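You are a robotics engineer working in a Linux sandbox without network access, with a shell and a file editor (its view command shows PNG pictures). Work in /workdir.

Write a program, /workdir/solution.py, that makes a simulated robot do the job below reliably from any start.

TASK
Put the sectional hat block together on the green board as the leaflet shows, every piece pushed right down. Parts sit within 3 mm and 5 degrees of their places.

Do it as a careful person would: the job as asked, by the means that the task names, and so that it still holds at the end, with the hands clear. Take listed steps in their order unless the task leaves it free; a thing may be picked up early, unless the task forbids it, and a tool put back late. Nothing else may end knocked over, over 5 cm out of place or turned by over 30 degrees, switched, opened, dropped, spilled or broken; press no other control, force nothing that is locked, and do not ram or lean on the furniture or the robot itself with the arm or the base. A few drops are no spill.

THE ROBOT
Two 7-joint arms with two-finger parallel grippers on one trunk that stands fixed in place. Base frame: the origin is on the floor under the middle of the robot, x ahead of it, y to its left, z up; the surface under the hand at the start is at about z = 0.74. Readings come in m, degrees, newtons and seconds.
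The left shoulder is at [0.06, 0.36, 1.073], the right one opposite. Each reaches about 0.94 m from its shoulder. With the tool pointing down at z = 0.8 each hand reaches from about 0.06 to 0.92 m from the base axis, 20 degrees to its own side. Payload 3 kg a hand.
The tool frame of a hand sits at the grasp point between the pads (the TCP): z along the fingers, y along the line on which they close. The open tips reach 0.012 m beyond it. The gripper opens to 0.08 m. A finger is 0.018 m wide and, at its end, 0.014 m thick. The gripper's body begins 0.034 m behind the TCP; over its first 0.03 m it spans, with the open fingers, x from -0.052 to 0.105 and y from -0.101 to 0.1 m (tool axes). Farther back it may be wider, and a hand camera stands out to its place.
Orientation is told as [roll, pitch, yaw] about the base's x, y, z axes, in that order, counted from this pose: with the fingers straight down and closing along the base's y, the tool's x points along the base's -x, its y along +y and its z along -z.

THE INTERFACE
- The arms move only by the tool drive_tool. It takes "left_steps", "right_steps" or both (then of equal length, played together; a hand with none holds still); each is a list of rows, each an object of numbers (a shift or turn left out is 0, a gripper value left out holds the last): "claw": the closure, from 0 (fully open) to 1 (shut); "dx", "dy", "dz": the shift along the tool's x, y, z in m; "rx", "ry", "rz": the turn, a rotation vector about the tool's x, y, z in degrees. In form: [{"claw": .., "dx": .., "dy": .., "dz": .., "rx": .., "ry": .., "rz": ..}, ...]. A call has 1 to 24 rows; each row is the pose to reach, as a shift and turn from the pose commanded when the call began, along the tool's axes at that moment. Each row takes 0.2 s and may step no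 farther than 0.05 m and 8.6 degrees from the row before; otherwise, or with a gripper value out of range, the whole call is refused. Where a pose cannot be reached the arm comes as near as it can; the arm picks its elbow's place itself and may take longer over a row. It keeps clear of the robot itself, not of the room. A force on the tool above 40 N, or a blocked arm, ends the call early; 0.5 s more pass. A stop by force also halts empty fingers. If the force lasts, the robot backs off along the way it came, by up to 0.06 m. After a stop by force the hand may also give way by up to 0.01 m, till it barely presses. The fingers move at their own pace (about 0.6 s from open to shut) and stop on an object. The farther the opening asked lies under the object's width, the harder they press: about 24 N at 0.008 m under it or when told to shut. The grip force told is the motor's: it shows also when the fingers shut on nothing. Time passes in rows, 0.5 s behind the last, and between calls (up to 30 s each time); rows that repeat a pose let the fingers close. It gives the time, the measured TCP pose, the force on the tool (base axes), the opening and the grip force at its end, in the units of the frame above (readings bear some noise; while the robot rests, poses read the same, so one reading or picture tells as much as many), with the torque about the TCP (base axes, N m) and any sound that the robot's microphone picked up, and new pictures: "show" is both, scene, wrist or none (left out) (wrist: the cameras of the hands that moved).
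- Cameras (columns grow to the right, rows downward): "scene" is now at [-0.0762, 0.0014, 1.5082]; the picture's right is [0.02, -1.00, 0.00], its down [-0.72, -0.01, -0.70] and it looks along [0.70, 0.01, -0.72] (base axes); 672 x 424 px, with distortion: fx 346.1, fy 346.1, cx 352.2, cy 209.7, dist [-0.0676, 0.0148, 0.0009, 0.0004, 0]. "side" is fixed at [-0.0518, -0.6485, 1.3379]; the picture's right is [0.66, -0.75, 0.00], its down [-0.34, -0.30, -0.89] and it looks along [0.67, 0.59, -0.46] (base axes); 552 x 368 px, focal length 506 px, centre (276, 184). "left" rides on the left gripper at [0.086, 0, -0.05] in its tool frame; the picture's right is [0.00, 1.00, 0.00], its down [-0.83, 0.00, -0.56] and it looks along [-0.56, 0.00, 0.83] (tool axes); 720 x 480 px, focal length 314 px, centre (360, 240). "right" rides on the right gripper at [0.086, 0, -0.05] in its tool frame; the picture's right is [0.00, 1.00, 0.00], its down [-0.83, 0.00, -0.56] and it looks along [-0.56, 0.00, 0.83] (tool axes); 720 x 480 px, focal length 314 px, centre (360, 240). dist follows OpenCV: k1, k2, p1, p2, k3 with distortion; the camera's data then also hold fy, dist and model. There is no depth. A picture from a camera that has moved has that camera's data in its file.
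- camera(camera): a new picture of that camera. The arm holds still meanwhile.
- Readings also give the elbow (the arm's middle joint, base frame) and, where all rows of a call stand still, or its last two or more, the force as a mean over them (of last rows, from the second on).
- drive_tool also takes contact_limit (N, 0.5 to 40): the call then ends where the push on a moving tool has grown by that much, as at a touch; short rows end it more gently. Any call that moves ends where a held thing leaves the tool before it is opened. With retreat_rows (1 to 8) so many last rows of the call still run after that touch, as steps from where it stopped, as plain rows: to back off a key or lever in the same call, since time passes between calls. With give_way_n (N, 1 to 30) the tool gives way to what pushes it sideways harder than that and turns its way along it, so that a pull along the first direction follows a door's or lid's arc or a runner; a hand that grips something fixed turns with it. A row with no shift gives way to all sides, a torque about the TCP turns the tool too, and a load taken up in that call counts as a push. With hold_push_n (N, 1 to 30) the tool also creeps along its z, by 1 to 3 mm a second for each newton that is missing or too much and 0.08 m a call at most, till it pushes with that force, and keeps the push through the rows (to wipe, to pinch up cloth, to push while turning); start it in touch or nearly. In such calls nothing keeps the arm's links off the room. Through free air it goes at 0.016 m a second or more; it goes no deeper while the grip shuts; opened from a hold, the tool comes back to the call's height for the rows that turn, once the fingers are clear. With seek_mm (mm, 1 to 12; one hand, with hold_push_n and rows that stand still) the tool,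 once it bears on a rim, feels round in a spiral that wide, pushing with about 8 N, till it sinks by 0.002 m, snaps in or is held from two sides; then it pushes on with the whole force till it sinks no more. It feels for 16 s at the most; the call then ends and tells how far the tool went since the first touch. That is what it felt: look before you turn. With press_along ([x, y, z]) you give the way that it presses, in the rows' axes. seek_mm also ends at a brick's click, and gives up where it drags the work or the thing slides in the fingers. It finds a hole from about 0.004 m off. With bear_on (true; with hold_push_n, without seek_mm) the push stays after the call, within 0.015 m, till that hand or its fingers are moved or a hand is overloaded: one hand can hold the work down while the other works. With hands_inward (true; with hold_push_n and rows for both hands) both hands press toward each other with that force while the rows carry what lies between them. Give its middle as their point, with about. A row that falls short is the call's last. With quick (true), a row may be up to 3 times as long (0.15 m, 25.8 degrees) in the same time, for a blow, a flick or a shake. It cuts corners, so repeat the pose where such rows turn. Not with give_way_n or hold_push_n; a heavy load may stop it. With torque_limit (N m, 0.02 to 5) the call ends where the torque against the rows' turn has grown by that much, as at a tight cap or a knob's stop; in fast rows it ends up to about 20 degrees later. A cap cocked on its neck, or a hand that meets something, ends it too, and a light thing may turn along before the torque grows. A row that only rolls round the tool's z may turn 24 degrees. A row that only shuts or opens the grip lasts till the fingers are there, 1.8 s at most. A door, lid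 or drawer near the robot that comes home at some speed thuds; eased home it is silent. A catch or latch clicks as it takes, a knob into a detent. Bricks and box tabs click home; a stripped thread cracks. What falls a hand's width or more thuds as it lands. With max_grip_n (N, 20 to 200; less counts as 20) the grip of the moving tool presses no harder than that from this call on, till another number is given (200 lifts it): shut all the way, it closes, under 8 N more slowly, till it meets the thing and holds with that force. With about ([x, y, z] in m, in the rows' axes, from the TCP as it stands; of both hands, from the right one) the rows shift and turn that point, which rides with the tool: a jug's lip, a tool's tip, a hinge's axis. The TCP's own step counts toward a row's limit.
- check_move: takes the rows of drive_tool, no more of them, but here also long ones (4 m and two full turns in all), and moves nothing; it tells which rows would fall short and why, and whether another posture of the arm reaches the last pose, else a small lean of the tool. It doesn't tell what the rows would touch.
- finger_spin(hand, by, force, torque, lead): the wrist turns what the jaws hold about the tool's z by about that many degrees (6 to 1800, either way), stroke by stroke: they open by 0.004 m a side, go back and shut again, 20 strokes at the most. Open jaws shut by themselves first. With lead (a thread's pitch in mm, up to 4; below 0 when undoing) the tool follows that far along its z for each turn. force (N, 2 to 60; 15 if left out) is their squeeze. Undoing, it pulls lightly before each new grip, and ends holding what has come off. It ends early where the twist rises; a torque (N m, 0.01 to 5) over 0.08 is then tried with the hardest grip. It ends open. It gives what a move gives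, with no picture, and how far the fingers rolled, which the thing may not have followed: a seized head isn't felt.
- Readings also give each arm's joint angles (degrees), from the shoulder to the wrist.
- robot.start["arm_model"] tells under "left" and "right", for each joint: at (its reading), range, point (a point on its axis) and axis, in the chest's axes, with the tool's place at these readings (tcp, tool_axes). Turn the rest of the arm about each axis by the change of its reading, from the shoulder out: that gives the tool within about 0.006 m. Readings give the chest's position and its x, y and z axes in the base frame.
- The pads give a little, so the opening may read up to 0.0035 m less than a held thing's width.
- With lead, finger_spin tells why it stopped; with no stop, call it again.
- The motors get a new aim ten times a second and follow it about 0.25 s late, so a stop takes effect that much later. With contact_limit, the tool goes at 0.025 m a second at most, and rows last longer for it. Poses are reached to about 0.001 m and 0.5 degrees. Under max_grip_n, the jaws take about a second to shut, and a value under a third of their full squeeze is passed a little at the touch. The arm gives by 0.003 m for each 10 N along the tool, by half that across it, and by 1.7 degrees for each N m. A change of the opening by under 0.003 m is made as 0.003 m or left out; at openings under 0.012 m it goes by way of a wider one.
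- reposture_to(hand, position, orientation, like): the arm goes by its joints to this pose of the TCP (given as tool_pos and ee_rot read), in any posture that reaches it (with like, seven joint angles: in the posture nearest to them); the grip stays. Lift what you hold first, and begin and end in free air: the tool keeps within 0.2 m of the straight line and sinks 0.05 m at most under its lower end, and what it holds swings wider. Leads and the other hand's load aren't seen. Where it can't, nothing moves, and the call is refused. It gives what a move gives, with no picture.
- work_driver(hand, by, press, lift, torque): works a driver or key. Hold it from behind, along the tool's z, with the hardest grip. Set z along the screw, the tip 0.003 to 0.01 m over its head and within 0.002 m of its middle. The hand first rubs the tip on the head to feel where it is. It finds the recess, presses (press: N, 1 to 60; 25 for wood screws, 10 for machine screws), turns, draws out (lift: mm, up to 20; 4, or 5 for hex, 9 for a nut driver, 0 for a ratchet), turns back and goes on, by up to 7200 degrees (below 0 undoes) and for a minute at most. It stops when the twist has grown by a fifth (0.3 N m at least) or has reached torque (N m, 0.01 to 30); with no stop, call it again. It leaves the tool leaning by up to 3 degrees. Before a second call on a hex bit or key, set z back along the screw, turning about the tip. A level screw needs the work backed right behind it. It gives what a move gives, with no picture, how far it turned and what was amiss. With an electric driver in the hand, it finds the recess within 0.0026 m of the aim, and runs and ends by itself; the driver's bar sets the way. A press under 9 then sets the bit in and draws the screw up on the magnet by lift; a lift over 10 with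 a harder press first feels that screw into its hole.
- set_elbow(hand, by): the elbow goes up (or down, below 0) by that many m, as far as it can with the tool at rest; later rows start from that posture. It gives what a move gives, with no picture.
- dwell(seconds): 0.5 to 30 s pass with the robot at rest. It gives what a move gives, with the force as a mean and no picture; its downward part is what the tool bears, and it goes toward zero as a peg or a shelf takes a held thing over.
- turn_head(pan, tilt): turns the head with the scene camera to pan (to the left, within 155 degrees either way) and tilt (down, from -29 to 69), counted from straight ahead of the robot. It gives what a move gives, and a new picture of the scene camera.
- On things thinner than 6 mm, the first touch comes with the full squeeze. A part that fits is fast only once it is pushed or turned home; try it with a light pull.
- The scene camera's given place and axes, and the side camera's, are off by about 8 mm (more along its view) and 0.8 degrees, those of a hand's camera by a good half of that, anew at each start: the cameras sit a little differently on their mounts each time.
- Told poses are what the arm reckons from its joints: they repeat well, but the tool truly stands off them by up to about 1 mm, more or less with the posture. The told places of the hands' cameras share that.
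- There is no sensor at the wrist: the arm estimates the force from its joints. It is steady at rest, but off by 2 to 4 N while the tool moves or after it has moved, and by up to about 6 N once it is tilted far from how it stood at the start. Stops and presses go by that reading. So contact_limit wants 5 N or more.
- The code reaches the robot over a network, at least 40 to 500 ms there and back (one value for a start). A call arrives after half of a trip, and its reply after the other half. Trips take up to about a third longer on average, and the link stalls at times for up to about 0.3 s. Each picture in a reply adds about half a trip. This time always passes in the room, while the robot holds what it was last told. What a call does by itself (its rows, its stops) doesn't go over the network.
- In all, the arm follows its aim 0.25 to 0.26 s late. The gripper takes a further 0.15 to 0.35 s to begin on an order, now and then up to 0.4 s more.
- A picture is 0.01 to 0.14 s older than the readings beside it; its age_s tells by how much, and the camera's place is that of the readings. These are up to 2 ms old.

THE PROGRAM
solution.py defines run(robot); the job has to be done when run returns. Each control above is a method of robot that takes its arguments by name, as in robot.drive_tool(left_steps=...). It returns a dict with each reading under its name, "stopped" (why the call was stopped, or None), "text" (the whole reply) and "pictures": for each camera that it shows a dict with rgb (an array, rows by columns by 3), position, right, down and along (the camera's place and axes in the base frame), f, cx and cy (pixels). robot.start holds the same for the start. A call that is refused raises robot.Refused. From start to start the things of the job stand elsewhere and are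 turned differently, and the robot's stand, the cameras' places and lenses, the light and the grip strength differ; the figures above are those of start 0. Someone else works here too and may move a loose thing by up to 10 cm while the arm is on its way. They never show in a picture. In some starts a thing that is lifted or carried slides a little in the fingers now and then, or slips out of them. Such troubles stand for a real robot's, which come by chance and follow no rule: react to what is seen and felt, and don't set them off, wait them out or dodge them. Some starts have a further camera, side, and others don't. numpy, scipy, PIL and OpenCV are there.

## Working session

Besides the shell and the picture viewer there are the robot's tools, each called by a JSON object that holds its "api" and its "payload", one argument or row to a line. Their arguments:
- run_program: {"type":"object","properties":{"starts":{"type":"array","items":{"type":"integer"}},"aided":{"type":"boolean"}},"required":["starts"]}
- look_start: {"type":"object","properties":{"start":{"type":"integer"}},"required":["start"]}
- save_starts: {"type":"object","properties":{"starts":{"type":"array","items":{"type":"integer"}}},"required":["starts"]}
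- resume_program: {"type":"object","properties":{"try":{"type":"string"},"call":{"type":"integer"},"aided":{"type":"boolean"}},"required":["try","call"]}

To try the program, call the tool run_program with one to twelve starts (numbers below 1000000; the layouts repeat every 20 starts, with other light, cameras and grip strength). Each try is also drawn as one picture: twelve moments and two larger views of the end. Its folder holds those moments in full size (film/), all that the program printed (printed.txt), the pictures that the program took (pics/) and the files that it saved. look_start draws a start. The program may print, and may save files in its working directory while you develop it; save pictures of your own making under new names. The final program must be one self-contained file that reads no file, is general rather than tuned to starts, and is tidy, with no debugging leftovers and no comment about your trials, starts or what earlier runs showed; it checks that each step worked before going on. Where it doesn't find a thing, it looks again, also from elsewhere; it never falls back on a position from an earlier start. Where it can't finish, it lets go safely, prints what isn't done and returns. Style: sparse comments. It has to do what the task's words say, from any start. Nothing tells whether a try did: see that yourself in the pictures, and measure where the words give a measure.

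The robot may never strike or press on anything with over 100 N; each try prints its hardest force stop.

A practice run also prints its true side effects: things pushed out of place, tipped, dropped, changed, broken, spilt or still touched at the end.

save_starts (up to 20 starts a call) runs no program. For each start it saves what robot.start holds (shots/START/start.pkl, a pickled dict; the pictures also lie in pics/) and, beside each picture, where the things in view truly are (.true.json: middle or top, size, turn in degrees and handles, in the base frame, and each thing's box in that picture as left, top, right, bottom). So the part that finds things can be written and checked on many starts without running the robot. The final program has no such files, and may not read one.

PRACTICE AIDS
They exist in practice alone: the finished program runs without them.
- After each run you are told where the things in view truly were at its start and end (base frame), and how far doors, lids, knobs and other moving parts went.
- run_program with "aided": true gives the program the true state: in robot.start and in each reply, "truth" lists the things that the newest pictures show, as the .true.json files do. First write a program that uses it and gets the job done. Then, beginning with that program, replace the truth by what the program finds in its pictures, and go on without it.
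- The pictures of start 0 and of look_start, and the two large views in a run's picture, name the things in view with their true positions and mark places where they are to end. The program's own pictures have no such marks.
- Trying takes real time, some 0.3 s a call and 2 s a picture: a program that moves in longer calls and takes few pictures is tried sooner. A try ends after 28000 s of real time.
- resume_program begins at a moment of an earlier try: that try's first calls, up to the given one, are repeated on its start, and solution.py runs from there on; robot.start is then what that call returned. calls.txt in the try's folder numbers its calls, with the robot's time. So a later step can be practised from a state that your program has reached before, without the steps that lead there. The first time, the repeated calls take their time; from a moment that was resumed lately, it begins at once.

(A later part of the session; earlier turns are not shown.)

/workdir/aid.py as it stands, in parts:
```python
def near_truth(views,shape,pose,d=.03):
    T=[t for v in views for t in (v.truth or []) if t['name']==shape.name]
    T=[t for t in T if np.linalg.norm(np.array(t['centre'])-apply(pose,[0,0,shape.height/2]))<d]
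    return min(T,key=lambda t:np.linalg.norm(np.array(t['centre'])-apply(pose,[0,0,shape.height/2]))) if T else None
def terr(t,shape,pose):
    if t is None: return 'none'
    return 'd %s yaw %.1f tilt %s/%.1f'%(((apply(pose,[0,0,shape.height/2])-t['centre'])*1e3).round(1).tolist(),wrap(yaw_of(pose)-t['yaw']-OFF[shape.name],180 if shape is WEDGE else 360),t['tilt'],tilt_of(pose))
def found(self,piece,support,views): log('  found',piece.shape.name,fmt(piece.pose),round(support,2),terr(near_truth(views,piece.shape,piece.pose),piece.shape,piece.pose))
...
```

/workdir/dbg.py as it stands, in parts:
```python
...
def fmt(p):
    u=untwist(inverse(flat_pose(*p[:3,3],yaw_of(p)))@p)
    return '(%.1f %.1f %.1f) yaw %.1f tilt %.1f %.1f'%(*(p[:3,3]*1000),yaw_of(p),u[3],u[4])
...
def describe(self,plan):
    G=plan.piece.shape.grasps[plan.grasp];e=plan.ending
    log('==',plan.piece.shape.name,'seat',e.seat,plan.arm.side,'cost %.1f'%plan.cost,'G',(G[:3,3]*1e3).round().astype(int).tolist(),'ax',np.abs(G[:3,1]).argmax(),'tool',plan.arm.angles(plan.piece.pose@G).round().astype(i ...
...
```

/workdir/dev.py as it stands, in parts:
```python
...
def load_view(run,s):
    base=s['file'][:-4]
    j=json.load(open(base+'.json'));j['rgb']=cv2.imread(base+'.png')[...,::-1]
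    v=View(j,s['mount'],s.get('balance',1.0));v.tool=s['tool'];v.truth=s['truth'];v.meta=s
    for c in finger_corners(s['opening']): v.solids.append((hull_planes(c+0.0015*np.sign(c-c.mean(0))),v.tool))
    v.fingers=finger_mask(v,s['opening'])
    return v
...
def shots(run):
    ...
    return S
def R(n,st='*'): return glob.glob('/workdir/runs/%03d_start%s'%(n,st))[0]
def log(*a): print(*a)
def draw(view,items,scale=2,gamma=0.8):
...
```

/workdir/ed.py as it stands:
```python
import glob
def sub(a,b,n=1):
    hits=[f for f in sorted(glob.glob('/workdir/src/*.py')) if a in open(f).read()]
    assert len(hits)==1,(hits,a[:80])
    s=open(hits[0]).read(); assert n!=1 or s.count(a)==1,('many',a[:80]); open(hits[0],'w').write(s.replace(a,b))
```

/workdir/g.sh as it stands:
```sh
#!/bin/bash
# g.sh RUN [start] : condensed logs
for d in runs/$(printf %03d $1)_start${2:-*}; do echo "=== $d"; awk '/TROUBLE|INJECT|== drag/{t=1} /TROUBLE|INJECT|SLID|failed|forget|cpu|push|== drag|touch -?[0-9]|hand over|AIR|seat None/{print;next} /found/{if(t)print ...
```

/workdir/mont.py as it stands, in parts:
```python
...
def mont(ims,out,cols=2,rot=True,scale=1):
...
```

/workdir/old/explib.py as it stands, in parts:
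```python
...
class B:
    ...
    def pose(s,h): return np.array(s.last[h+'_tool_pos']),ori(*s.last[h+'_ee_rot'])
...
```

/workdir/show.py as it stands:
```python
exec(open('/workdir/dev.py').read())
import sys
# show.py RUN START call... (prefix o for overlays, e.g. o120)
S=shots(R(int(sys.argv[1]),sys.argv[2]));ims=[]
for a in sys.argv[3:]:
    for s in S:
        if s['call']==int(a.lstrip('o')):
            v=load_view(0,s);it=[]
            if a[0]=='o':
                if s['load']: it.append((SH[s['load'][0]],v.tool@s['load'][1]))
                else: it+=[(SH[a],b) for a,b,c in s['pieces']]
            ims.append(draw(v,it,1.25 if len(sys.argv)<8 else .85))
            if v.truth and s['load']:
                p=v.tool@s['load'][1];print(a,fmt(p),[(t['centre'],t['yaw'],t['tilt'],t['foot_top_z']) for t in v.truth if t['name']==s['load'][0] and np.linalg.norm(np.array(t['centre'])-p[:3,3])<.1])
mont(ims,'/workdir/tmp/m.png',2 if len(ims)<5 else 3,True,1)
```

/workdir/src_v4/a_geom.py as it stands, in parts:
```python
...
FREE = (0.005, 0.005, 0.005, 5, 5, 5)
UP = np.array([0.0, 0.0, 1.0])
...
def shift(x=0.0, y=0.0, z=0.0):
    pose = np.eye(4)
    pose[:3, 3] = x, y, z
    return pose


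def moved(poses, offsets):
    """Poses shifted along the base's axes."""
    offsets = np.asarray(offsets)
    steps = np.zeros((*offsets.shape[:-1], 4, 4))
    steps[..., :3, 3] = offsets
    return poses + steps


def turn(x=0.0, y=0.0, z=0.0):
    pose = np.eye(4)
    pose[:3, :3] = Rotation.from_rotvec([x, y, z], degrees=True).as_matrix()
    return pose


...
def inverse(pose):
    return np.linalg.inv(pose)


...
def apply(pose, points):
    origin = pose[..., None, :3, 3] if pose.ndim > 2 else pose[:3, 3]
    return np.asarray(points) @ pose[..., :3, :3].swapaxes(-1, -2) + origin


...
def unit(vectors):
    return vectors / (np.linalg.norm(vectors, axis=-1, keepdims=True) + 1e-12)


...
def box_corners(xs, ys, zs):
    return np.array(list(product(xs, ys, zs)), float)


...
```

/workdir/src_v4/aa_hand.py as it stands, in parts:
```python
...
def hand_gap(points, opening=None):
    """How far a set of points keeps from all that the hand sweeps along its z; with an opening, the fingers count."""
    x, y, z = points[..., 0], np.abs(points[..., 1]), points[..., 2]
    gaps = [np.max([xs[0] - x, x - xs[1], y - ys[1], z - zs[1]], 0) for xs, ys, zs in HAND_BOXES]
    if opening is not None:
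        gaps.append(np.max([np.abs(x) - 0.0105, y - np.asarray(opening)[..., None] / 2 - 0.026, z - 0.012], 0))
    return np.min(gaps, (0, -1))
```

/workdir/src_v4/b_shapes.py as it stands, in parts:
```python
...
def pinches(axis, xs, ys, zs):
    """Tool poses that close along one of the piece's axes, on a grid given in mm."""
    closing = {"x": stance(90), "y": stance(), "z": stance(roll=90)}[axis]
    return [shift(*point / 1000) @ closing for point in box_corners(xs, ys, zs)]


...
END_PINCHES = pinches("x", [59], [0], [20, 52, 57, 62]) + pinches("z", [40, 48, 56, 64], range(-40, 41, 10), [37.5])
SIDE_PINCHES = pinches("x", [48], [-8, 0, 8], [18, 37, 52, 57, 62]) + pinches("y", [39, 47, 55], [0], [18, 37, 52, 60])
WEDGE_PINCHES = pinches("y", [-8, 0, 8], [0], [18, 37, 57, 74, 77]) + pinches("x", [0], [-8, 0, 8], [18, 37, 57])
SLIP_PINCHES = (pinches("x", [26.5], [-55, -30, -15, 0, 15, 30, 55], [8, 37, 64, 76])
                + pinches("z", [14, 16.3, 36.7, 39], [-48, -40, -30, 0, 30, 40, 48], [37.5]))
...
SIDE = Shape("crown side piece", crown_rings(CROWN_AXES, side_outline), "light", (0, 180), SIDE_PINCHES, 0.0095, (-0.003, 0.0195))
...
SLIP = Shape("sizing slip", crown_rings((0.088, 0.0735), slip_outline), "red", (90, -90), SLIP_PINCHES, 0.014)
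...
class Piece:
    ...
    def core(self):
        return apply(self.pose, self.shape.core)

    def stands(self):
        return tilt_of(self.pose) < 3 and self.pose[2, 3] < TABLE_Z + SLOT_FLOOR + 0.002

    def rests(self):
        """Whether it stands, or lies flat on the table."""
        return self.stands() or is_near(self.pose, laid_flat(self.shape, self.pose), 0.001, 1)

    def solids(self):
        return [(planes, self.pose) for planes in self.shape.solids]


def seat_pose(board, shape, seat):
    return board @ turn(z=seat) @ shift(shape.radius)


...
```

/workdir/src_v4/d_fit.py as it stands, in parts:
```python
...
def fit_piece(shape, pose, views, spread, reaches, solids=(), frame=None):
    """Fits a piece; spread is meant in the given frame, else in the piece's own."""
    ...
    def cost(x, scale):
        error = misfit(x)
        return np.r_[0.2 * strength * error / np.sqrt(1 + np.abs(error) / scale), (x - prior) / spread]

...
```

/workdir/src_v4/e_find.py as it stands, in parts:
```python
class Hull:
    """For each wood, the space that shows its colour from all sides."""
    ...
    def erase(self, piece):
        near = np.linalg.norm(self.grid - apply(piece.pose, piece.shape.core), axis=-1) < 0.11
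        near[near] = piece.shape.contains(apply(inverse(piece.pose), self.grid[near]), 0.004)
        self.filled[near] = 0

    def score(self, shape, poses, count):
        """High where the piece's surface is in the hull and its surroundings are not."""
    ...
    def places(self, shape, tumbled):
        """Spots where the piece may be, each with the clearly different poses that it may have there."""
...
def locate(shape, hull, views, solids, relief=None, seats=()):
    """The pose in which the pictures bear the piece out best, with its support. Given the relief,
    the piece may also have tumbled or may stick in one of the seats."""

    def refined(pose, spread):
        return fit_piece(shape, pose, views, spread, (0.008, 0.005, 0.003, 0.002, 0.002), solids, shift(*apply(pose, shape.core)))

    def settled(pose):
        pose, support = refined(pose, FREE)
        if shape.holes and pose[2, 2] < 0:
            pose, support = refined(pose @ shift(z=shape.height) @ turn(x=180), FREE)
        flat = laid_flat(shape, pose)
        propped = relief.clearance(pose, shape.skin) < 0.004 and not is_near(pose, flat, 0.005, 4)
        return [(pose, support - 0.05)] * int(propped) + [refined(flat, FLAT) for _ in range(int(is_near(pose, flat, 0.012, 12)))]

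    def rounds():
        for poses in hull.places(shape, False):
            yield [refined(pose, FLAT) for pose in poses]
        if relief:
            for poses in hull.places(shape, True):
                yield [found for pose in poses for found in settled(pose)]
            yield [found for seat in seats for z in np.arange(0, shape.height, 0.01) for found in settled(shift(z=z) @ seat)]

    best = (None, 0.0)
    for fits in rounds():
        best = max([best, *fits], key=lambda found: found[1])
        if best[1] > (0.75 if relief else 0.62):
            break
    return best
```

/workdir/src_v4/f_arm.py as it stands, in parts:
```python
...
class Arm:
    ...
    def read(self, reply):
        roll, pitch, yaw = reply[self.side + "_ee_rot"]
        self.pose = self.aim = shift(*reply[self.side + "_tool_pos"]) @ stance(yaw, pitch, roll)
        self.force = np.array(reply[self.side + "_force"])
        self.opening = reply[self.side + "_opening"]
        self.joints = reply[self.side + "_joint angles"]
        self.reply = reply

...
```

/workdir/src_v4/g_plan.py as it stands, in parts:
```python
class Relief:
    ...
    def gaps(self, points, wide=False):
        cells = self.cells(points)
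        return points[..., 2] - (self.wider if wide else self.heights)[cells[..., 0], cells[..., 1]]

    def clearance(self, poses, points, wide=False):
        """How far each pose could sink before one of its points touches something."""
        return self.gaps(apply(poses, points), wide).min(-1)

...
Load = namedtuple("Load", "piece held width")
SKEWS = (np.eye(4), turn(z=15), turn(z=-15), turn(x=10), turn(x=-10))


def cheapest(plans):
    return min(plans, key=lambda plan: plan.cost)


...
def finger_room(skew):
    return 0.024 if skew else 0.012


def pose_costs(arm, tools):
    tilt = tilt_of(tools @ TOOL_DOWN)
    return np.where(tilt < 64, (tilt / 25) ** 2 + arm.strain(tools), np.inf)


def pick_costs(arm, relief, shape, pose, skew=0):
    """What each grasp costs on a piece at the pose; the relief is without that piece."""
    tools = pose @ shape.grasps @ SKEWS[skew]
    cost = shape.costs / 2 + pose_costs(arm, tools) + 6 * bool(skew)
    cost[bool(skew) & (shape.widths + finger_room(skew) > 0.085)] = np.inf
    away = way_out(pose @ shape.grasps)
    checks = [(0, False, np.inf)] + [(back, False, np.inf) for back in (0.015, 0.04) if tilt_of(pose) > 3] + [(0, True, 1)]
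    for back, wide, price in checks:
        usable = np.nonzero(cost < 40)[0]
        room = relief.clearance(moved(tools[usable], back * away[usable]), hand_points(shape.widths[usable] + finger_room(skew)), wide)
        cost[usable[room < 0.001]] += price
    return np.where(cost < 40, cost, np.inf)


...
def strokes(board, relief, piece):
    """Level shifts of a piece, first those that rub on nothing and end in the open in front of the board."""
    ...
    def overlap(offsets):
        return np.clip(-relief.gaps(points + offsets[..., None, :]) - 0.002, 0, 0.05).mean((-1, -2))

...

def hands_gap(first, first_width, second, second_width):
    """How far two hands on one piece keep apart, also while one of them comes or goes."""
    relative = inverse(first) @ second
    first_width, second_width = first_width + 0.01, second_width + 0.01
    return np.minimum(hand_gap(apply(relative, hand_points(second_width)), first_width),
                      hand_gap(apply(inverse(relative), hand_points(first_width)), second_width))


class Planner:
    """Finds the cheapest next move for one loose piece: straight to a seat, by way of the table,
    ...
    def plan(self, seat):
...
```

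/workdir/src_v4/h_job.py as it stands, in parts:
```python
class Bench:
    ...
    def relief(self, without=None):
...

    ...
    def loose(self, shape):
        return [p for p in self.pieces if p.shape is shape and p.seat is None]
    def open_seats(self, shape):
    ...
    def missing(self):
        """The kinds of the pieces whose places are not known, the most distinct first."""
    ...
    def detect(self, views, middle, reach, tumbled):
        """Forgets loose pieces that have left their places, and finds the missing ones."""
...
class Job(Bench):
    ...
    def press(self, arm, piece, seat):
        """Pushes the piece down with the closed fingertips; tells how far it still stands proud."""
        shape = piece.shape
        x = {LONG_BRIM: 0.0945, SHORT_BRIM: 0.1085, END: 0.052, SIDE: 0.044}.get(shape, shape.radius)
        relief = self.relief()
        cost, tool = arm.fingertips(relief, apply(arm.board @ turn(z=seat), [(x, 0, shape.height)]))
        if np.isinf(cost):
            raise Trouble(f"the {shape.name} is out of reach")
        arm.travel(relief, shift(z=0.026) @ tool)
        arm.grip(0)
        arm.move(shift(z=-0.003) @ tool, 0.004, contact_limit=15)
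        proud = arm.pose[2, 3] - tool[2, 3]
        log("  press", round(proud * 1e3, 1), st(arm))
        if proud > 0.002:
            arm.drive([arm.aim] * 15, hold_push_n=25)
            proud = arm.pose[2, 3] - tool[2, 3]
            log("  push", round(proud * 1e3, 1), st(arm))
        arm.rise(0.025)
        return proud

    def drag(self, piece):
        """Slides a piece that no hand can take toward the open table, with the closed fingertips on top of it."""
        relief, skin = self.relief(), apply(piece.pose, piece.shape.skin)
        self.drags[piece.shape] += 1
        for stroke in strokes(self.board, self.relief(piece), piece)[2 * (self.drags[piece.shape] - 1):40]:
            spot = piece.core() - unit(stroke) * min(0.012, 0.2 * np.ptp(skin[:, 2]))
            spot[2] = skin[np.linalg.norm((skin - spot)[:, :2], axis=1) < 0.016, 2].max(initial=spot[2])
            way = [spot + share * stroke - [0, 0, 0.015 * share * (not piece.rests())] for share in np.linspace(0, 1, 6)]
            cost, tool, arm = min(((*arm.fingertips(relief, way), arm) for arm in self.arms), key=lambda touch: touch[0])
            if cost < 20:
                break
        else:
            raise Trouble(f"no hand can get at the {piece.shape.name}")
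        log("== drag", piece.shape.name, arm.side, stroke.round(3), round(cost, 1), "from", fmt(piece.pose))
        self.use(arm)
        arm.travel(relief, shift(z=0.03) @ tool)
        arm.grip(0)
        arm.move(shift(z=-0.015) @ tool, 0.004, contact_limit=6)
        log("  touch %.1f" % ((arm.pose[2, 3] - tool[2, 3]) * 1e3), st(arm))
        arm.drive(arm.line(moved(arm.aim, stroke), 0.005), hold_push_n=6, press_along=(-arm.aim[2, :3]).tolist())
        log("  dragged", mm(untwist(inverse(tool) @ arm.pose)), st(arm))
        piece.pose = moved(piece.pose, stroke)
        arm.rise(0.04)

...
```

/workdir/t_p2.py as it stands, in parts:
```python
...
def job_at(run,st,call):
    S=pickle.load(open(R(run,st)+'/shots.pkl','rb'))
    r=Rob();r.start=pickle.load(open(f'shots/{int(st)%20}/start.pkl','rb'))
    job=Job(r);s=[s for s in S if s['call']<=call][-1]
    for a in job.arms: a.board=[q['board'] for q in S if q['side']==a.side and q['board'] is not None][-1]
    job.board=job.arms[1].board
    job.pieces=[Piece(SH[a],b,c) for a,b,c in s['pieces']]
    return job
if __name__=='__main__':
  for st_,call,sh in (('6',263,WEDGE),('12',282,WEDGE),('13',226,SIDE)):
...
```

View /workdir/tmp/m.png

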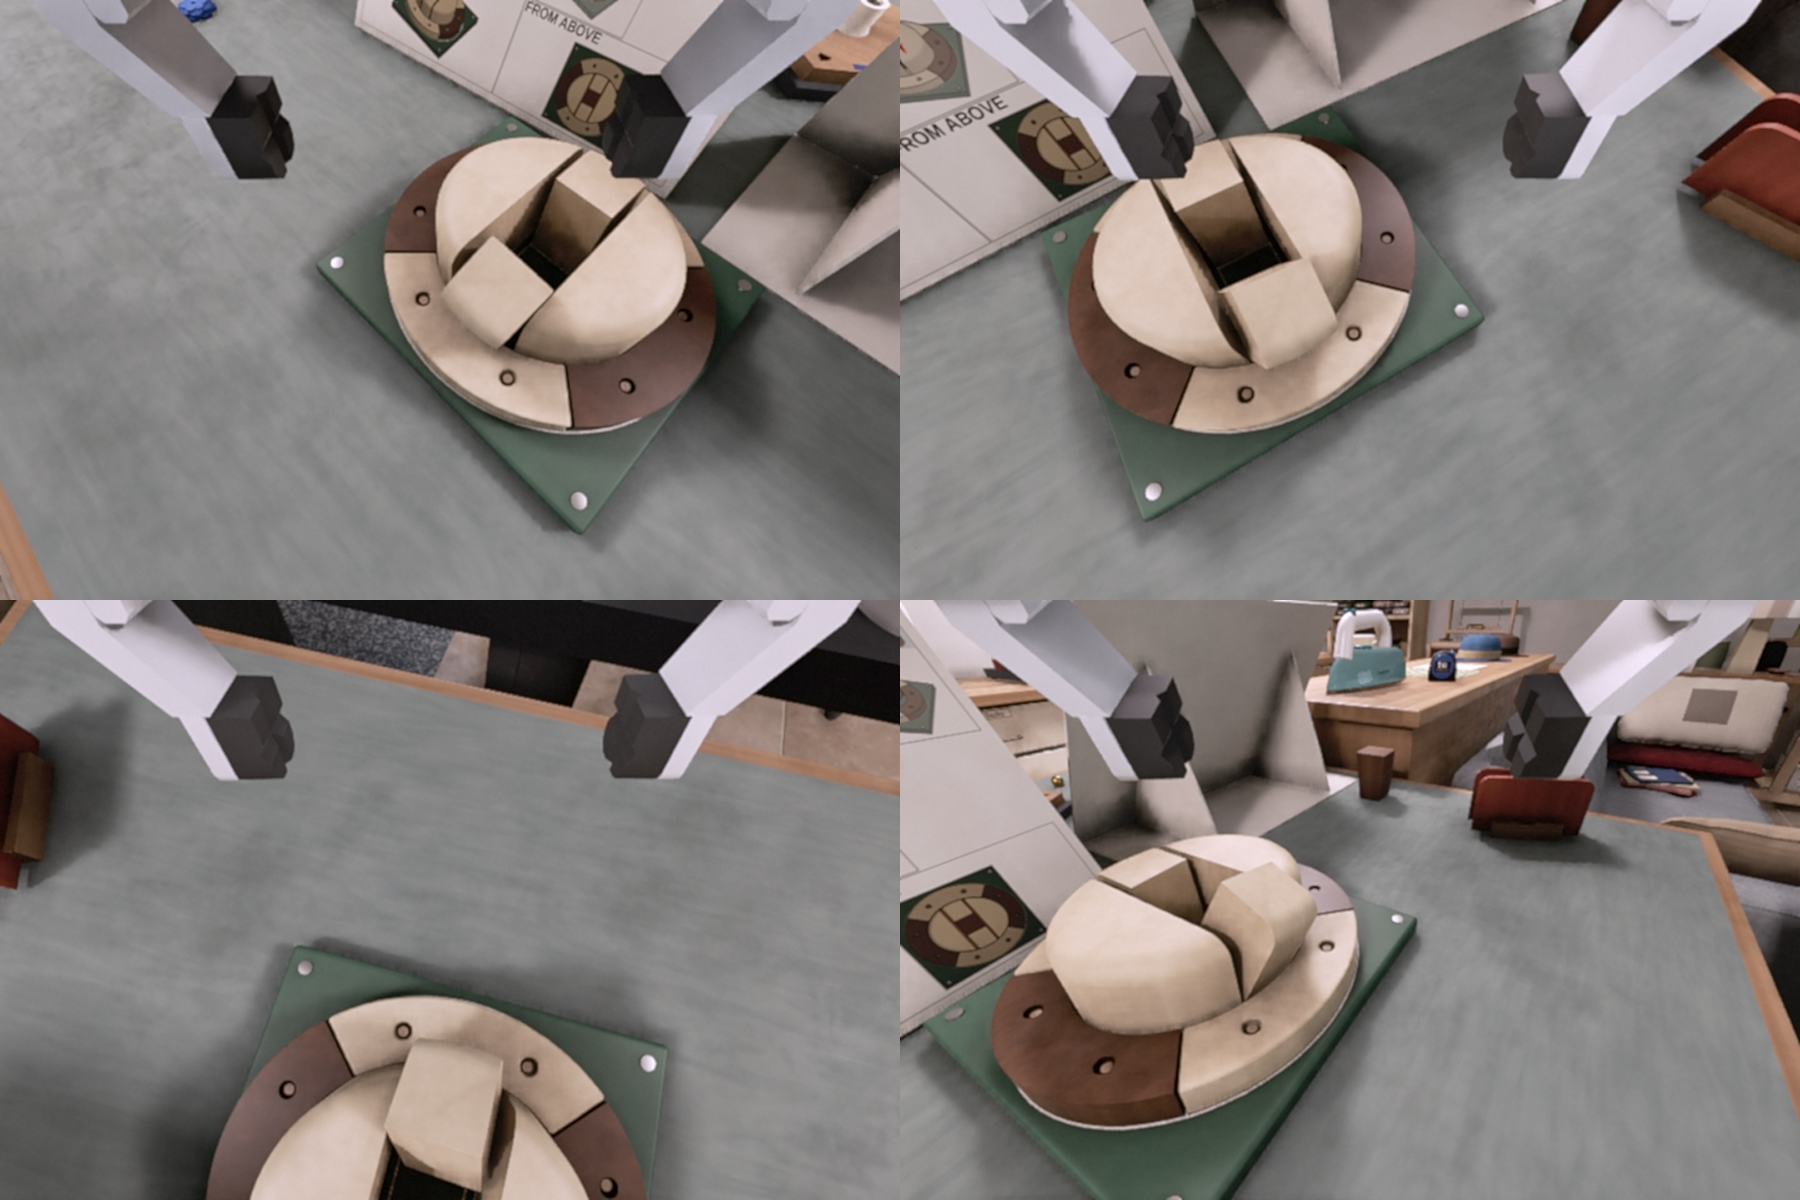

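```bash
cd /workdir && cat > t30.py <<'E'
exec(open('t_p2.py').read().split("if __name__")[0])
# scans: groups of consecutive 'scan' shots with the same target
def scans(run,st):
    S=shots(R(run,st));out=[];cur=[]
    for s in S:
        if s['tag']=='scan' and (not cur or (len(cur)<5 and cur[-1]['side']==s['side'])): cur.append(s)
        else:
            if len(cur)>=3: out.append((cur,prev_first))
            cur=[s] if s['tag']=='scan' else []
        if len(cur)==1: prev_first=not(S[S.index(s)-1]['tag']=='scan')
    if len(cur)>=3: out.append((cur,prev_first))
    return out
def setup(run,st,g):
    job=job_at(run,st,g[-1]['call']);views=[load_view(0,s) for s in g]
    A=[np.eye(3)-np.outer(d,d) for d in [v.pose[:3,:3]@unit(np.array([0,np.tan(np.radians(12)),1])) for v in views]]
    mid=np.linalg.solve(sum(A),sum(a@v.pose[:3,3] for a,v in zip(A,views)))
    job.slots=[p.pose for p in job.loose(SLIP) if p.stands()]
    return job,views,mid[:2]
if __name__=='__main__' and sys.argv[0]=='t30.py':
  for a in sys.argv[1:]:
    run,_,st=a.partition(':')
    for d in sorted(glob.glob('runs/%03d_start%s'%(int(run),st or '*'))):
        st=d.split('start')[1]
        if not glob.glob(d+'/shots.pkl'): continue
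        n=0
        for g,first in scans(int(run),st):
            if not first: continue
            n+=1
            if n>6: break
            job,views,mid=setup(int(run),st,g);t=time.time()
            print(run,st,g[0]['call'],[s.name[:10] for s in job.missing()],end=' ')
            before=len(job.pieces);job.found=lambda piece,support,views:print('|',fmt(piece.pose),round(support,2),terr(near_truth(views,piece.shape,piece.pose),piece.shape,piece.pose),end=' ')
            job.detect(views,mid,.2,True);print('t%.0f'%(time.time()-t),'MISSING' if job.missing() else '',flush=True)
E
cat > t31.py <<'E'
exec(open('t30.py').read())
for g,first in scans(26,'3'):
    if g[0]['call'] in (371,):
        job,views,mid=setup(26,'3',g);print(mid)
        p=shift(.633,.019,.81)@turn(z=182)@turn(y=27)@shift(z=-.0375)
        for tl in (27,-27):
            p=shift(.633,.019,.81)@turn(z=182)@turn(y=tl)@shift(z=-.0375)
            q,s=fit_piece(SIDE,p,views,FREE,(0.008, 0.005, 0.003, 0.002, 0.002),job.solids(),shift(*apply(p,SIDE.core)));print(fmt(q),s)
            hull=Hull(views,job.board,mid-.2,mid+.2)
            for pc in job.pieces: hull.erase(pc)
            print(hull.score(SIDE,q[None],100))
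        for poses in hull.places(SIDE,True): print([ (fmt(p),hull.score(SIDE,p[None],100).round(2)) for p in poses[:3]])
E
python t31.py
```

```text
[ 0.56485781 -0.00867939]
(649.7 25.8 777.4) yaw 179.9 tilt -10.9 24.6 0.5661567971138118
[0.48417273]
(616.7 19.2 774.8) yaw -174.5 tilt -5.2 -26.8 0.14886378825111818
[0.45116735]
[('(630.4 21.3 813.4) yaw -5.4 tilt -6.8 150.8', array([0.78], dtype=float32)), ('(656.8 20.1 745.0) yaw 175.8 tilt -1.6 14.9', array([0.77], dtype=float32)), ('(658.9 18.8 744.2) yaw -2.1 tilt -0.8 -15.9', array([0.74], dtype=float32))]
[('(610.3 11.6 852.1) yaw -152.2 tilt -36.3 -148.1', array([0.75], dtype=float32)), ('(578.2 26.4 811.9) yaw -6.6 tilt -0.5 85.8', array([0.75], dtype=float32)), ('(617.3 16.4 848.5) yaw -64.3 tilt -150.7 29.9', array([0.71], dtype=float32))]
[('(698.5 20.6 767.3) yaw -5.6 tilt 6.1 -94.8', array([0.7], dtype=float32)), ('(604.2 20.5 765.6) yaw 86.6 tilt 91.7 -1.5', array([0.7], dtype=float32)), ('(672.6 21.5 719.9) yaw -0.0 tilt 0.2 -23.0', array([0.67], dtype=float32))]
[('(606.8 40.3 858.3) yaw -105.8 tilt -6.4 151.8', array([0.65], dtype=float32)), ('(651.5 21.1 829.4) yaw -91.8 tilt 104.1 -20.4', array([0.64], dtype=float32)), ('(608.4 38.2 862.1) yaw 151.6 tilt -146.4 -30.0', array([0.63], dtype=float32))]
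[('(581.5 17.0 765.2) yaw 0.9 tilt 0.7 86.6', array([0.73], dtype=float32)), ('(629.5 16.0 741.7) yaw 94.9 tilt 2.6 1.4', array([0.66], dtype=float32)), ('(587.2 25.0 765.1) yaw -95.0 tilt -90.8 -0.5', array([0.63], dtype=float32))]
```

```bash
cd /workdir && (python t30.py 26 25 > tmp/det_before.txt 2>&1 &) ; cat > e1.py <<'E'
from ed import sub
sub('''def locate(shape, hull, views, solids, relief=None, seats=()):''','''def overlap(shape, pose, solids):
    """The share of a piece that would lie inside other things."""
    points = apply(pose, shape.points - 0.003 * unit(shape.faces.sum(1)))
    inside = [(apply(inverse(at), points) @ planes[:, :3].T + planes[:, 3] < 0).all(1) for planes, at in solids]
    return np.any(inside, 0).mean()


def poses_at_seat(shape, seat, relief):
    """Poses of a piece that sticks in its seat or leans near it."""
    leaning = np.array([seat @ shift(*shape.core + [x, 0, 0]) @ turn(y=angle) @ shift(*-shape.core)
                        for x, angle in product((-0.045, -0.03, -0.015, 0, 0.015), (-90, -55, -25, 0, 25, 55, 90))])
    leaning = moved(leaning, np.outer(-0.003 - relief.clearance(leaning, shape.skin), UP))
    return [*leaning, *moved(seat, np.outer(np.arange(0, shape.height, 0.01), UP))]


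def locate(shape, hull, views, solids, relief=None, seats=()):''')
sub('''        return fit_piece(shape, pose, views, spread, (0.008, 0.005, 0.003, 0.002, 0.002), solids, shift(*apply(pose, shape.core)))
''','''        frame = shift(*apply(pose, shape.core))
        pose, support = fit_piece(shape, pose, views, spread, (0.008, 0.005, 0.003, 0.002, 0.002), solids, frame)
        return pose, support - overlap(shape, pose, solids)
''')
sub('''            yield [found for seat in seats for z in np.arange(0, shape.height, 0.01) for found in settled(shift(z=z) @ seat)]''',
'''            for seat in seats:
                yield [found for pose in poses_at_seat(shape, seat, relief) for found in settled(pose)]''')
E
sleep 420; cat tmp/det_before.txt | cut -c1-200
```

```text
26 0 95 ['long brim '] Traceback (most recent call last):
  File "/workdir/t30.py", line 33, in <module>
    job.detect(views,mid,.2,True);print('t%.0f'%(time.time()-t),'MISSING' if job.missing() else '',flush=True)
    ~~~~~~~~~~^^^^^^^^^^^^^^^^^^^
  File "<string>", line 1300, in detect
  File "/workdir/t30.py", line 32, in <lambda>
    before=len(job.pieces);job.found=lambda piece,support,views:print('|',fmt(piece.pose),round(support,2),terr(near_truth(views,piece.shape,piece.pose),piece.shape,piece.pose),end=' ')
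                                                                                                           ^^^^
NameError: name 'terr' is not defined
```

```bash
cd /workdir && sed -i '1a _a=open("aid.py").read();exec(_a[_a.index("def near_truth"):_a.index("def found")])' t30.py && (timeout 550 python t30.py 26 25 > tmp/det_before.txt 2>&1 &) ; sleep 8; python e1.py; timeout 560 python t30.py 26 25 > tmp/det_after.txt 2>&1; cut -c1-150 tmp/det_after.txt | sed 's/yaw //g; s/tilt //g'
```

```text
26 0 95 ['long brim '] | (765.5 81.1 773.2) 0.4 -6.0 -16.3 0.73 d [1.1, -0.7, -0.4] 0.4 17/17.3 t11 
26 0 152 ['short brim'] | (623.7 468.6 739.7) 94.7 -0.0 -0.0 0.7 d [0.7, -1.4, -0.3] -0.3 0/0.0 t7 
26 0 246 ['crown end '] | (618.9 -154.5 740.3) -90.0 -0.0 -0.0 0.72 d [-1.1, -0.5, 0.8] -0.0 0/0.0 t17 
26 0 356 ['crown side'] t13 MISSING
26 0 429 ['crown wedg'] | (500.9 0.3 739.6) -1.3 0.0 -0.0 0.72 d [0.9, -0.7, -0.0] -0.3 0/0.0 t11 
26 1 98 ['long brim '] | (659.6 106.6 757.0) -2.5 -0.3 -0.5 0.74 d [-0.5, 0.7, -1.0] 0.5 0/0.6 t11 
26 1 154 ['long brim '] | (352.5 -28.5 739.8) -149.9 -0.0 -0.0 0.87 d [0.5, 0.5, -0.2] 0.1 0/0.0 t2 
26 1 218 ['long brim '] | (353.8 -30.2 739.5) -149.5 -0.0 -0.0 0.88 d [0.8, -0.2, -0.5] -0.5 0/0.0 t1 
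26 1 283 ['long brim '] | (353.5 -30.4 739.7) -150.0 -0.0 -0.0 0.87 d [0.5, -0.4, -0.3] -0.0 0/0.0 t1 
26 1 346 ['long brim '] | (353.4 -28.9 739.7) -150.0 -0.0 -0.0 0.89 d [0.4, 0.1, -0.3] 0.0 0/0.0 t2 
26 1 410 ['long brim '] | (353.6 -29.8 739.7) -149.8 -0.0 -0.0 0.87 d [0.6, 0.2, -0.3] -0.8 0/0.0 t1 
26 18 84 ['long brim '] | (483.5 355.1 739.6) 88.8 -0.0 0.0 0.88 d [-0.5, 1.1, -0.4] -0.2 0/0.0 t2 
26 18 113 ['long brim '] | (708.8 35.3 770.0) -0.1 0.4 -23.1 0.8 d [0.1, 0.2, -0.9] -0.1 24/23.1 t4 
26 18 193 ['short brim'] | (486.8 -63.2 752.0) -112.6 9.2 3.9 0.73 d [0.7, 0.8, -0.2] -0.6 10/10.0 t13 
26 18 278 ['crown end '] | (557.2 -191.7 740.2) -83.6 0.0 0.0 0.92 d [1.2, 1.3, 0.7] 0.4 0/0.0 t2 
26 18 332 ['crown side'] t17 MISSING
26 18 447 ['crown wedg'] | (672.1 -157.3 739.9) 169.7 0.0 0.0 0.76 d [0.1, 0.7, 0.3] -0.3 0/0.0 t2 
26 3 70 ['long brim '] | (576.4 22.3 757.3) -179.9 0.1 -0.4 0.8 d [-0.5, 0.3, -0.7] 0.1 0/0.4 t3 
26 3 146 ['short brim'] | (598.4 180.4 750.4) 97.5 2.5 18.7 0.73 d [0.4, 0.2, -0.3] -0.5 19/18.8 t12 
26 3 253 ['crown end '] | (548.6 88.9 769.0) 161.8 8.1 89.6 0.83 d [0.2, -0.2, 0.0] -85.2 90/90.0 t6 
26 3 355 ['crown side'] | (650.2 27.1 770.8) 179.3 0.1 -28.5 0.6 d [1.1, -0.1, -0.2] -0.7 28/28.5 t12 
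26 7 70 ['long brim '] | (561.1 17.3 754.4) 179.8 0.4 28.2 0.68 d [-0.6, -0.6, -1.0] -0.2 30/28.2 t20 
26 7 152 ['short brim'] | (500.2 393.1 739.6) 105.5 -0.0 -0.0 0.75 d [0.2, -0.9, -0.4] -0.5 0/0.0 t6 
26 7 234 ['crown end '] | (489.1 -51.6 740.0) -131.8 0.0 -0.1 0.74 d [0.2, -0.6, 0.5] 0.2 0/0.1 t14 
26 7 319 ['crown side'] | (456.0 -77.0 762.9) -27.8 -90.0 -0.0 0.81 d [-1.5, 0.2, -0.1] -179.8 90/90.0 t4 
26 7 474 ['sizing sli'] | (470.7 17.5 740.0) -0.7 0.0 -0.0 0.66 d [-0.3, -0.5, 0.5] -0.7 0/0.0 t6 
26 7 533 ['sizing sli'] t11 MISSING
26 8 70 ['long brim '] | (565.0 217.5 739.3) 90.3 0.0 -0.0 0.83 d [0.0, 0.5, -0.7] 0.3 0/0.0 t1 
26 8 155 ['short brim'] | (595.5 267.9 739.4) -98.3 -0.0 0.0 0.83 d [0.5, -0.1, -0.6] -0.3 180/0.0 t1 
26 8 244 ['crown end '] | (516.7 -180.7 740.0) 96.3 0.0 -0.0 0.82 d [-0.3, -0.7, 0.5] -0.7 0/0.0 t1 
26 8 322 ['crown side']   forget crown side piece (680.4 -205.8 740.0) -11.1 0.0 0.0
| (735.2 -171.8 763.2) -88.1 90.0 0.0 0.54 d [-1.3, -1.0, -1.9] -178.1 93/90.0 t34 MISSING
25 14 110 ['short brim'] | (590.0 199.7 739.5) 89.9 -0.0 -0.0 0.77 d [0.0, -0.3, -0.5] -0.1 0/0.0 t1 
25 14 128 ['short brim'] | (589.9 199.6 739.6) 89.8 0.0 -0.0 0.78 d [-0.1, -0.4, -0.4] -0.2 0/0.0 t1 
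25 15 143 ['short brim'] | (773.0 219.9 739.6) 127.1 -0.0 0.0 0.76 d [-0.0, -0.1, -0.4] 0.1 0/0.0 t1 
25 15 274 ['crown side'] | (521.7 19.3 740.0) 59.4 0.0 0.0 0.89 d [-0.3, -0.7, 0.5] 0.4 0/0.0 t1 
25 6 72 ['long brim '] | (403.1 73.2 739.6) -149.7 -0.0 -0.0 0.77 d [1.1, -0.8, -0.4] 0.3 0/0.0 t1 
25 6 171 ['short brim'] | (449.0 323.2 739.4) 79.6 -0.0 -0.0 0.72 d [1.0, 0.2, -0.6] 0.6 0/0.0 t6 
25 6 300 ['crown side'] | (713.9 -315.3 740.0) -29.7 0.0 -0.0 0.75 d [-1.1, -0.3, 0.5] -0.7 0/0.0 t7 
25 6 324 ['crown side'] | (687.8 -132.6 739.9) -1.0 0.0 0.0 0.6 d [-1.2, 0.3, 0.4] -1.0 0/0.0 t11 
25 6 457 ['sizing sli'] | (631.6 44.0 770.1) -89.4 -10.1 1.3 0.64 d [1.2, 0.2, -1.0] 0.6 10/10.2 t8 
```

```bash
cd /workdir && grep -B0 -E "MISSING|26 0 356|26 7 533|26 18 332" tmp/det_before.txt | cut -c1-170; python show.py 26 0 356 358 360 362 >/dev/null 2>&1 || python - <<'E'
import pickle
S=pickle.load(open('/workdir/runs/026_start0/shots.pkl','rb'))
print([(s['call'],s['tag']) for s in S if 350<s['call']<370])
E
python - <<'E'
import pickle
for st,a,b in (('0',356,'side'),('18',332,'side'),('7',533,'slip')):
  S=pickle.load(open(f'/workdir/runs/026_start{st}/shots.pkl','rb'))
  print([(s['call']) for s in S if a<=s['call']<a+14])
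  for s in S:
    if s['call']==a: print([(t['centre'],t['yaw'],t['tilt'],t['foot_top_z']) for t in s['truth'] if b in t['name']],s['board'][:3,3])
E
W=170 ./g.sh 26 18 | grep -A4 "INJECT side"
```

```text
26 0 356 ['crown side'] t10 MISSING
--
26 18 332 ['crown side'] t10 MISSING
--
26 7 533 ['sizing sli'] t7 MISSING
--
| (735.2 -171.8 763.2) yaw -88.1 tilt 90.0 0.0 0.54 d [-1.3, -1.0, -1.9] yaw -178.1 tilt 93/90.0 t20 MISSING
[356, 358, 361, 363, 365, 367, 369]
[([0.672, 0.021, 0.803], 90.0, 51, [0.758, 0.847]), ([0.739, 0.02, 0.795], -90.0, 0, [0.758, 0.833])] [0.69236074 0.01937805 0.75810192]
[332, 334, 336, 339, 341, 344]
[([0.704, -0.228, 0.777], -68.0, 0, [0.74, 0.815]), ([0.484, -0.147, 0.765], 58.0, 95, [0.735, 0.795])] [0.64269051 0.02105249 0.75788262]
[533, 535, 538, 540, 542]
[([0.54, -0.009, 0.753], 0.0, 74, [0.738, 0.768]), ([0.69, 0.046, 0.795], 90.0, 0, [0.758, 0.833]), ([0.599, -0.389, 0.751], -61.0, 0, [0.74, 0.762])] [0.69193043 0.01972576 0.75781948]
[327] INJECT side (653.3 -35.5 853.0) yaw 0.1 tilt 0.0 0.0
[330] TROUBLE the side slipped 
[353]   found side (451.3 -126.2 767.0) yaw 147.9 tilt 0.0 -94.6 0.86 d [-1.0, 1.0, -1.0] yaw -0.1 tilt 95/94.6
[353] == side seat None right cost 12.9 G [9, 0, 37] ax 1 tool [148, -35, 0] skew 0  from (451.3 -126.2 767.0) yaw 147.9 tilt 0.0 -94.6
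[440] INJECT wedge (666.7 -135.5 825.7) yaw 170.6 tilt -0.0 -0.1
```

```bash
cd /workdir && cat > t31.py <<'E'
exec(open('t30.py').read())
ims=[]
for g,first in scans(26,'0'):
    if g[0]['call'] in (356,):
        job,views,mid=setup(26,'0',g);print(mid)
        for tl in (51,-51):
            p=shift(.672,.021,.803)@turn(z=180)@turn(y=tl)@shift(z=-.0375)
            q,s=fit_piece(SIDE,p,views,FREE,(0.008, 0.005, 0.003, 0.002, 0.002),job.solids(),shift(*apply(p,SIDE.core)));print(fmt(q),s,overlap(SIDE,q,job.solids()))
            if tl<0: ims=[draw(v,[(SIDE,p)],1.25) for v in views[:4]]
        rel=job.relief();res=[]
        for p in poses_at_seat(SIDE,seat_pose(job.board,SIDE,180),rel):
            q,s=fit_piece(SIDE,p,views,FREE,(0.008, 0.005, 0.003, 0.002, 0.002),job.solids(),shift(*apply(p,SIDE.core)));res.append((s,overlap(SIDE,q,job.solids()),fmt(p),fmt(q)))
        for r in sorted(res)[::-1][:5]: print(r)
mont(ims,'tmp/m.png',2,True,1)
E
python t31.py
```

```text
[0.64025214 0.00994154]
(693.0 25.5 772.0) yaw -178.5 tilt -4.4 44.4 0.3078000338660399 0.0
(643.9 20.0 779.3) yaw 180.0 tilt -0.0 -49.1 0.5770597971437771 0.0
(np.float64(0.39535478580179745), np.float64(0.0), '(629.0 19.9 792.7) yaw -179.9 tilt -0.0 -55.0', '(636.6 21.3 786.3) yaw -177.9 tilt -2.8 -55.9')
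(np.float64(0.3802906799162572), np.float64(0.0), '(658.9 19.9 766.7) yaw -179.9 tilt -0.0 -25.0', '(648.7 21.1 771.5) yaw -179.0 tilt -1.6 -30.5')
(np.float64(0.3796747717474605), np.float64(0.0), '(622.2 19.8 806.9) yaw -179.9 tilt -0.0 -90.0', '(627.3 20.3 796.3) yaw -173.6 tilt -5.9 -84.2')
(np.float64(0.373251902120452), np.float64(0.0), '(643.9 19.9 770.0) yaw -179.9 tilt -0.0 -25.0', '(648.1 23.1 770.7) yaw -175.8 tilt -4.3 -26.9')
(np.float64(0.3623801805843766), np.float64(0.0), '(697.2 20.0 797.7) yaw -179.9 tilt 0.0 90.0', '(701.8 23.2 803.1) yaw 177.8 tilt -7.1 95.1')
```

View /workdir/tmp/m.png

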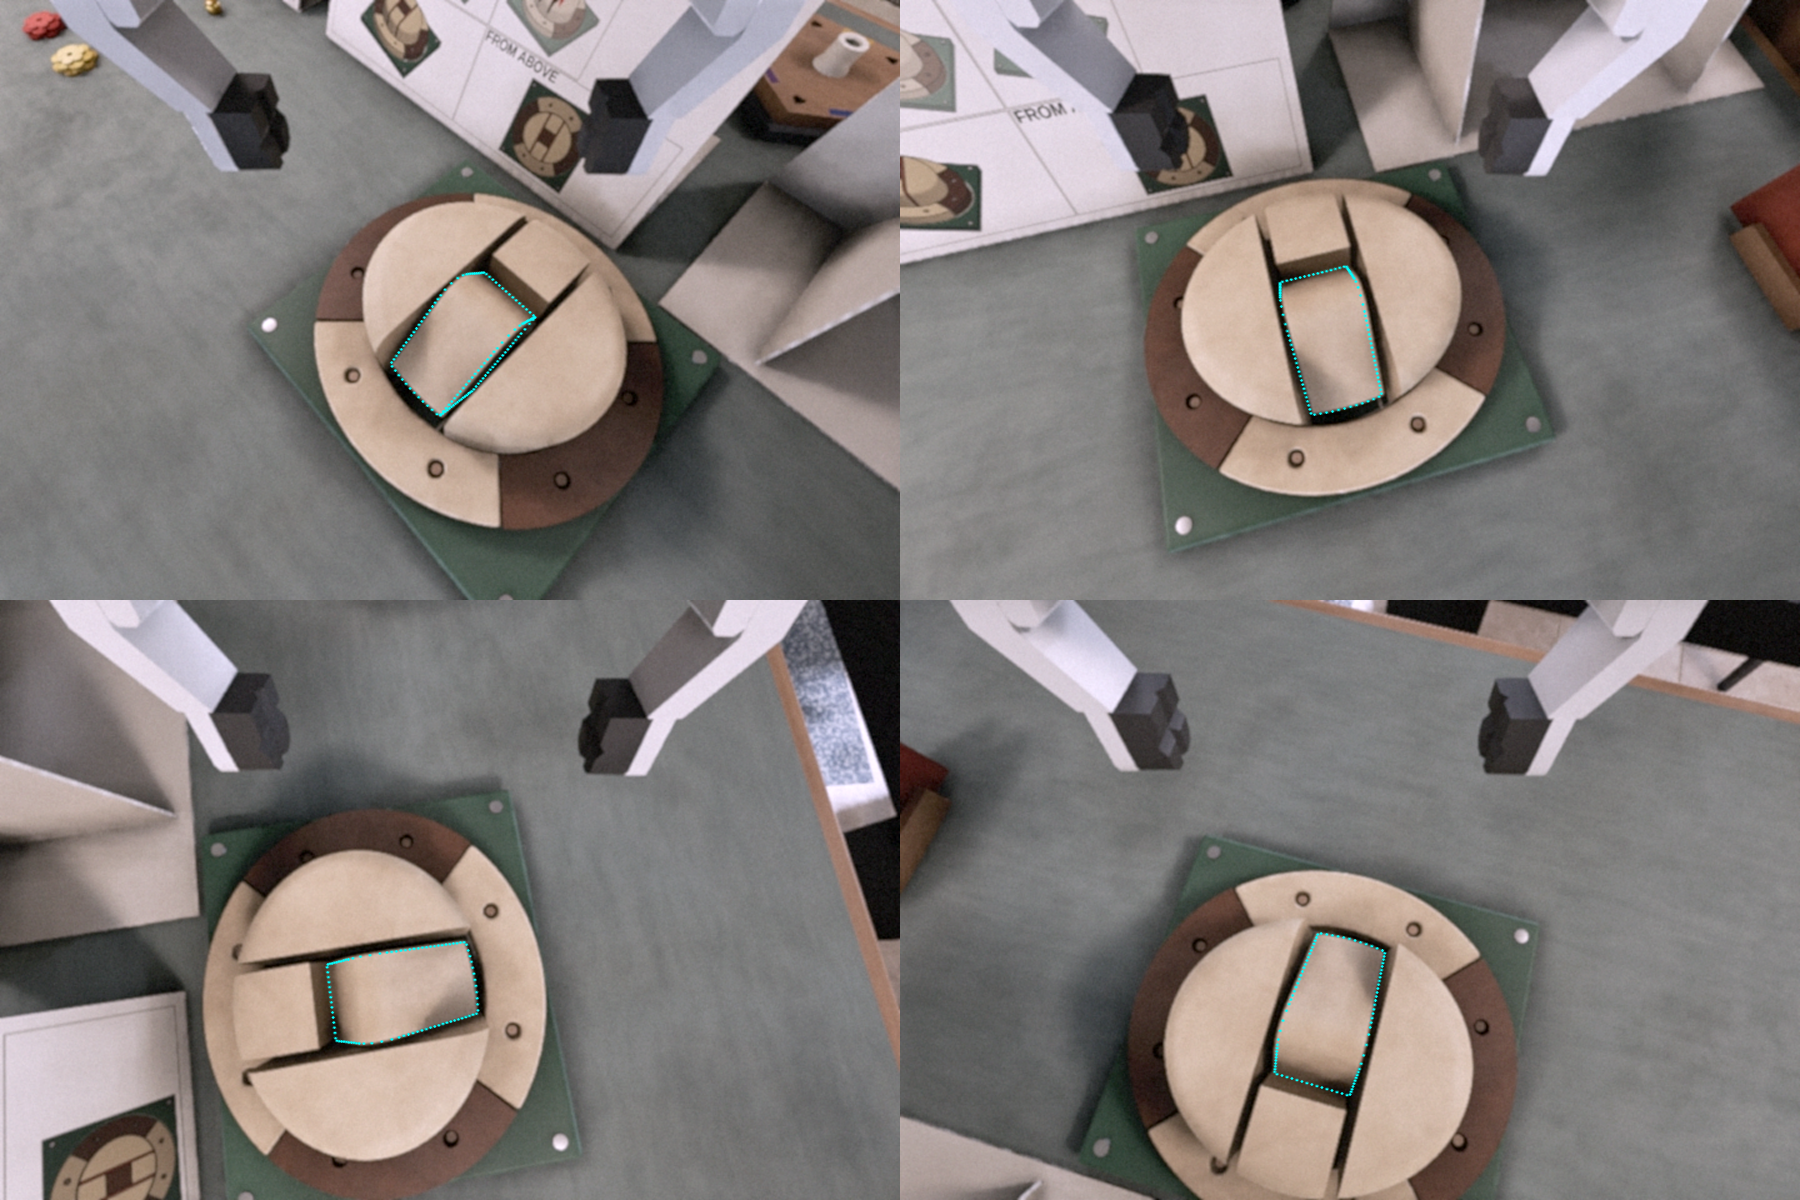

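```bash
cd /workdir && cat > e2.py <<'E'
from ed import sub
sub('''    best = (None, 0.0)
    for fits in rounds():
        best = max([best, *fits], key=lambda found: found[1])
''','''    best = (None, 0.0)
    for fits in rounds():
        for count in (5, 3, 2) if relief else ():
            fits.sort(key=lambda found: -found[1])
            fits += [found for pose, _ in fits[:count] for found in settled(pose)]
        best = max([best, *fits], key=lambda found: found[1])
''')
sub('''SIDE_PINCHES = pinches("x", [48], [-8, 0, 8], [18, 37, 52, 57, 62]) + pinches("y", [39, 47, 55], [0], [18, 37, 52, 60])
WEDGE_PINCHES = pinches("y", [-8, 0, 8], [0], [18, 37, 57, 74, 77]) + pinches("x", [0], [-8, 0, 8], [18, 37, 57])
''','''SIDE_PINCHES = (pinches("x", [48], [-8, 0, 8], [18, 37, 52, 57, 62]) + pinches("y", [39, 47, 55], [0], [18, 37, 52, 60])
                + pinches("z", [32, 42, 52], [-12, 0, 12], [37.5]))
WEDGE_PINCHES = (pinches("y", [-8, 0, 8], [0], [18, 37, 57, 74, 77]) + pinches("x", [0], [-8, 0, 8], [18, 37, 57])
                 + pinches("z", [-10, 0, 10], [-12, 0, 12], [37.5]))
''')
sub('''SKEWS = (np.eye(4), turn(z=15), turn(z=-15), turn(x=10), turn(x=-10))
''','''SKEW_ANGLES = [(0, 0, 0)] + [(sign * x, 0, sign * z) for x, z in ((0, 15), (10, 0), (20, 0), (0, 28)) for sign in (1, -1)]
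SKEWS = [turn(*angles) for angles in SKEW_ANGLES]
''')
sub('''    return 0.024 if skew else 0.012
''','''    return 0.012 + 0.0007 * np.linalg.norm(SKEW_ANGLES[skew])
''')
sub('''    cost = shape.costs / 2 + pose_costs(arm, tools) + 6 * bool(skew)
    cost[bool(skew) & (shape.widths + finger_room(skew) > 0.085)] = np.inf
''','''    cost = shape.costs / 2 + pose_costs(arm, tools) + 0.6 * np.linalg.norm(SKEW_ANGLES[skew])
    if skew:
        cost[shape.widths + finger_room(skew) > 0.085] = np.inf
        usable = np.nonzero(cost < 40)[0]
        cost[usable[hand_gap(apply(inverse(tools[usable]) @ pose, shape.skin[::2])) < 0]] = np.inf
''')
sub('''            spot = piece.core() - unit(stroke) * min(0.012, 0.2 * np.ptp(skin[:, 2]))
            spot[2] = skin[np.linalg.norm((skin - spot)[:, :2], axis=1) < 0.016, 2].max(initial=spot[2])
''','''            spot = drag_spot(relief, piece, unit(stroke))
''')
sub('''        relief, skin = self.relief(), apply(piece.pose, piece.shape.skin)
''','''        relief = self.relief()
''')
sub('''def hands_gap(first''','''def drag_spot(relief, piece, ahead):
    """Where the fingertips go to draw a piece ahead: just behind its middle, or behind its ridge if it leans."""
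    skin = apply(piece.pose, piece.shape.skin) - piece.core()
    back = min(0.012, 0.2 * np.ptp(skin[:, 2]))
    if not piece.rests():
        in_line = skin[np.abs(skin @ np.cross(UP, ahead)) < 0.012]
        back = max(back, 0.014 - in_line[in_line[:, 2].argmax()] @ ahead)
    spot = piece.core() - back * ahead
    return spot - relief.gaps(spot + box_corners((-0.007, 0.007), (-0.007, 0.007), [0])).min() * UP


def hands_gap(first''')
E
python e2.py && cat > t32.py <<'E'
exec(open('t30.py').read())
for run,st,call in ((26,'0',356),(26,'3',355),(26,'3',371),(26,'7',533),(26,'8',322)):
  for g,first in scans(run,st):
    if g[0]['call']==call:
        job,views,mid=setup(run,st,g);t=time.time()
        job.found=lambda piece,support,views:print('|',fmt(piece.pose),round(support,2),terr(near_truth(views,piece.shape,piece.pose),piece.shape,piece.pose),end=' ')
        sh=job.missing()[0]
        job.detect(views,mid,.2,True);print('t%.0f'%(time.time()-t),'MISSING' if job.missing() else '',flush=True)
        if job.loose(sh):
            p=job.pieces[-1];P=Planner(job.arms,job.board,job.relief(p),p);plan=cheapest(P.plan(q) for q in job.open_seats(sh))
            if np.isfinite(plan.cost): job.describe(plan)
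            else: print('no plan',[t.min() for t in P.taking.values()],strokes(job.board,job.relief(p),p)[:3].round(3).tolist())
            print('t%.0f'%(time.time()-t))
E
sed -i 's/^_a=open("aid.py").read();exec.*/_a=open("aid.py").read();exec(_a[_a.index("def near_truth"):_a.index("def found")]);exec(_a[_a.index("def describe"):_a.index("_go=")])/' t30.py; grep -c describe dbg.py; python t32.py
```

```text
2Traceback (most recent call last):
  File "/workdir/t32.py", line 1, in <module>
    exec(open('t30.py').read())
    ~~~~^^^^^^^^^^^^^^^^^^^^^^^
  File "<string>", line 2, in <module>
ValueError: substring not found
```

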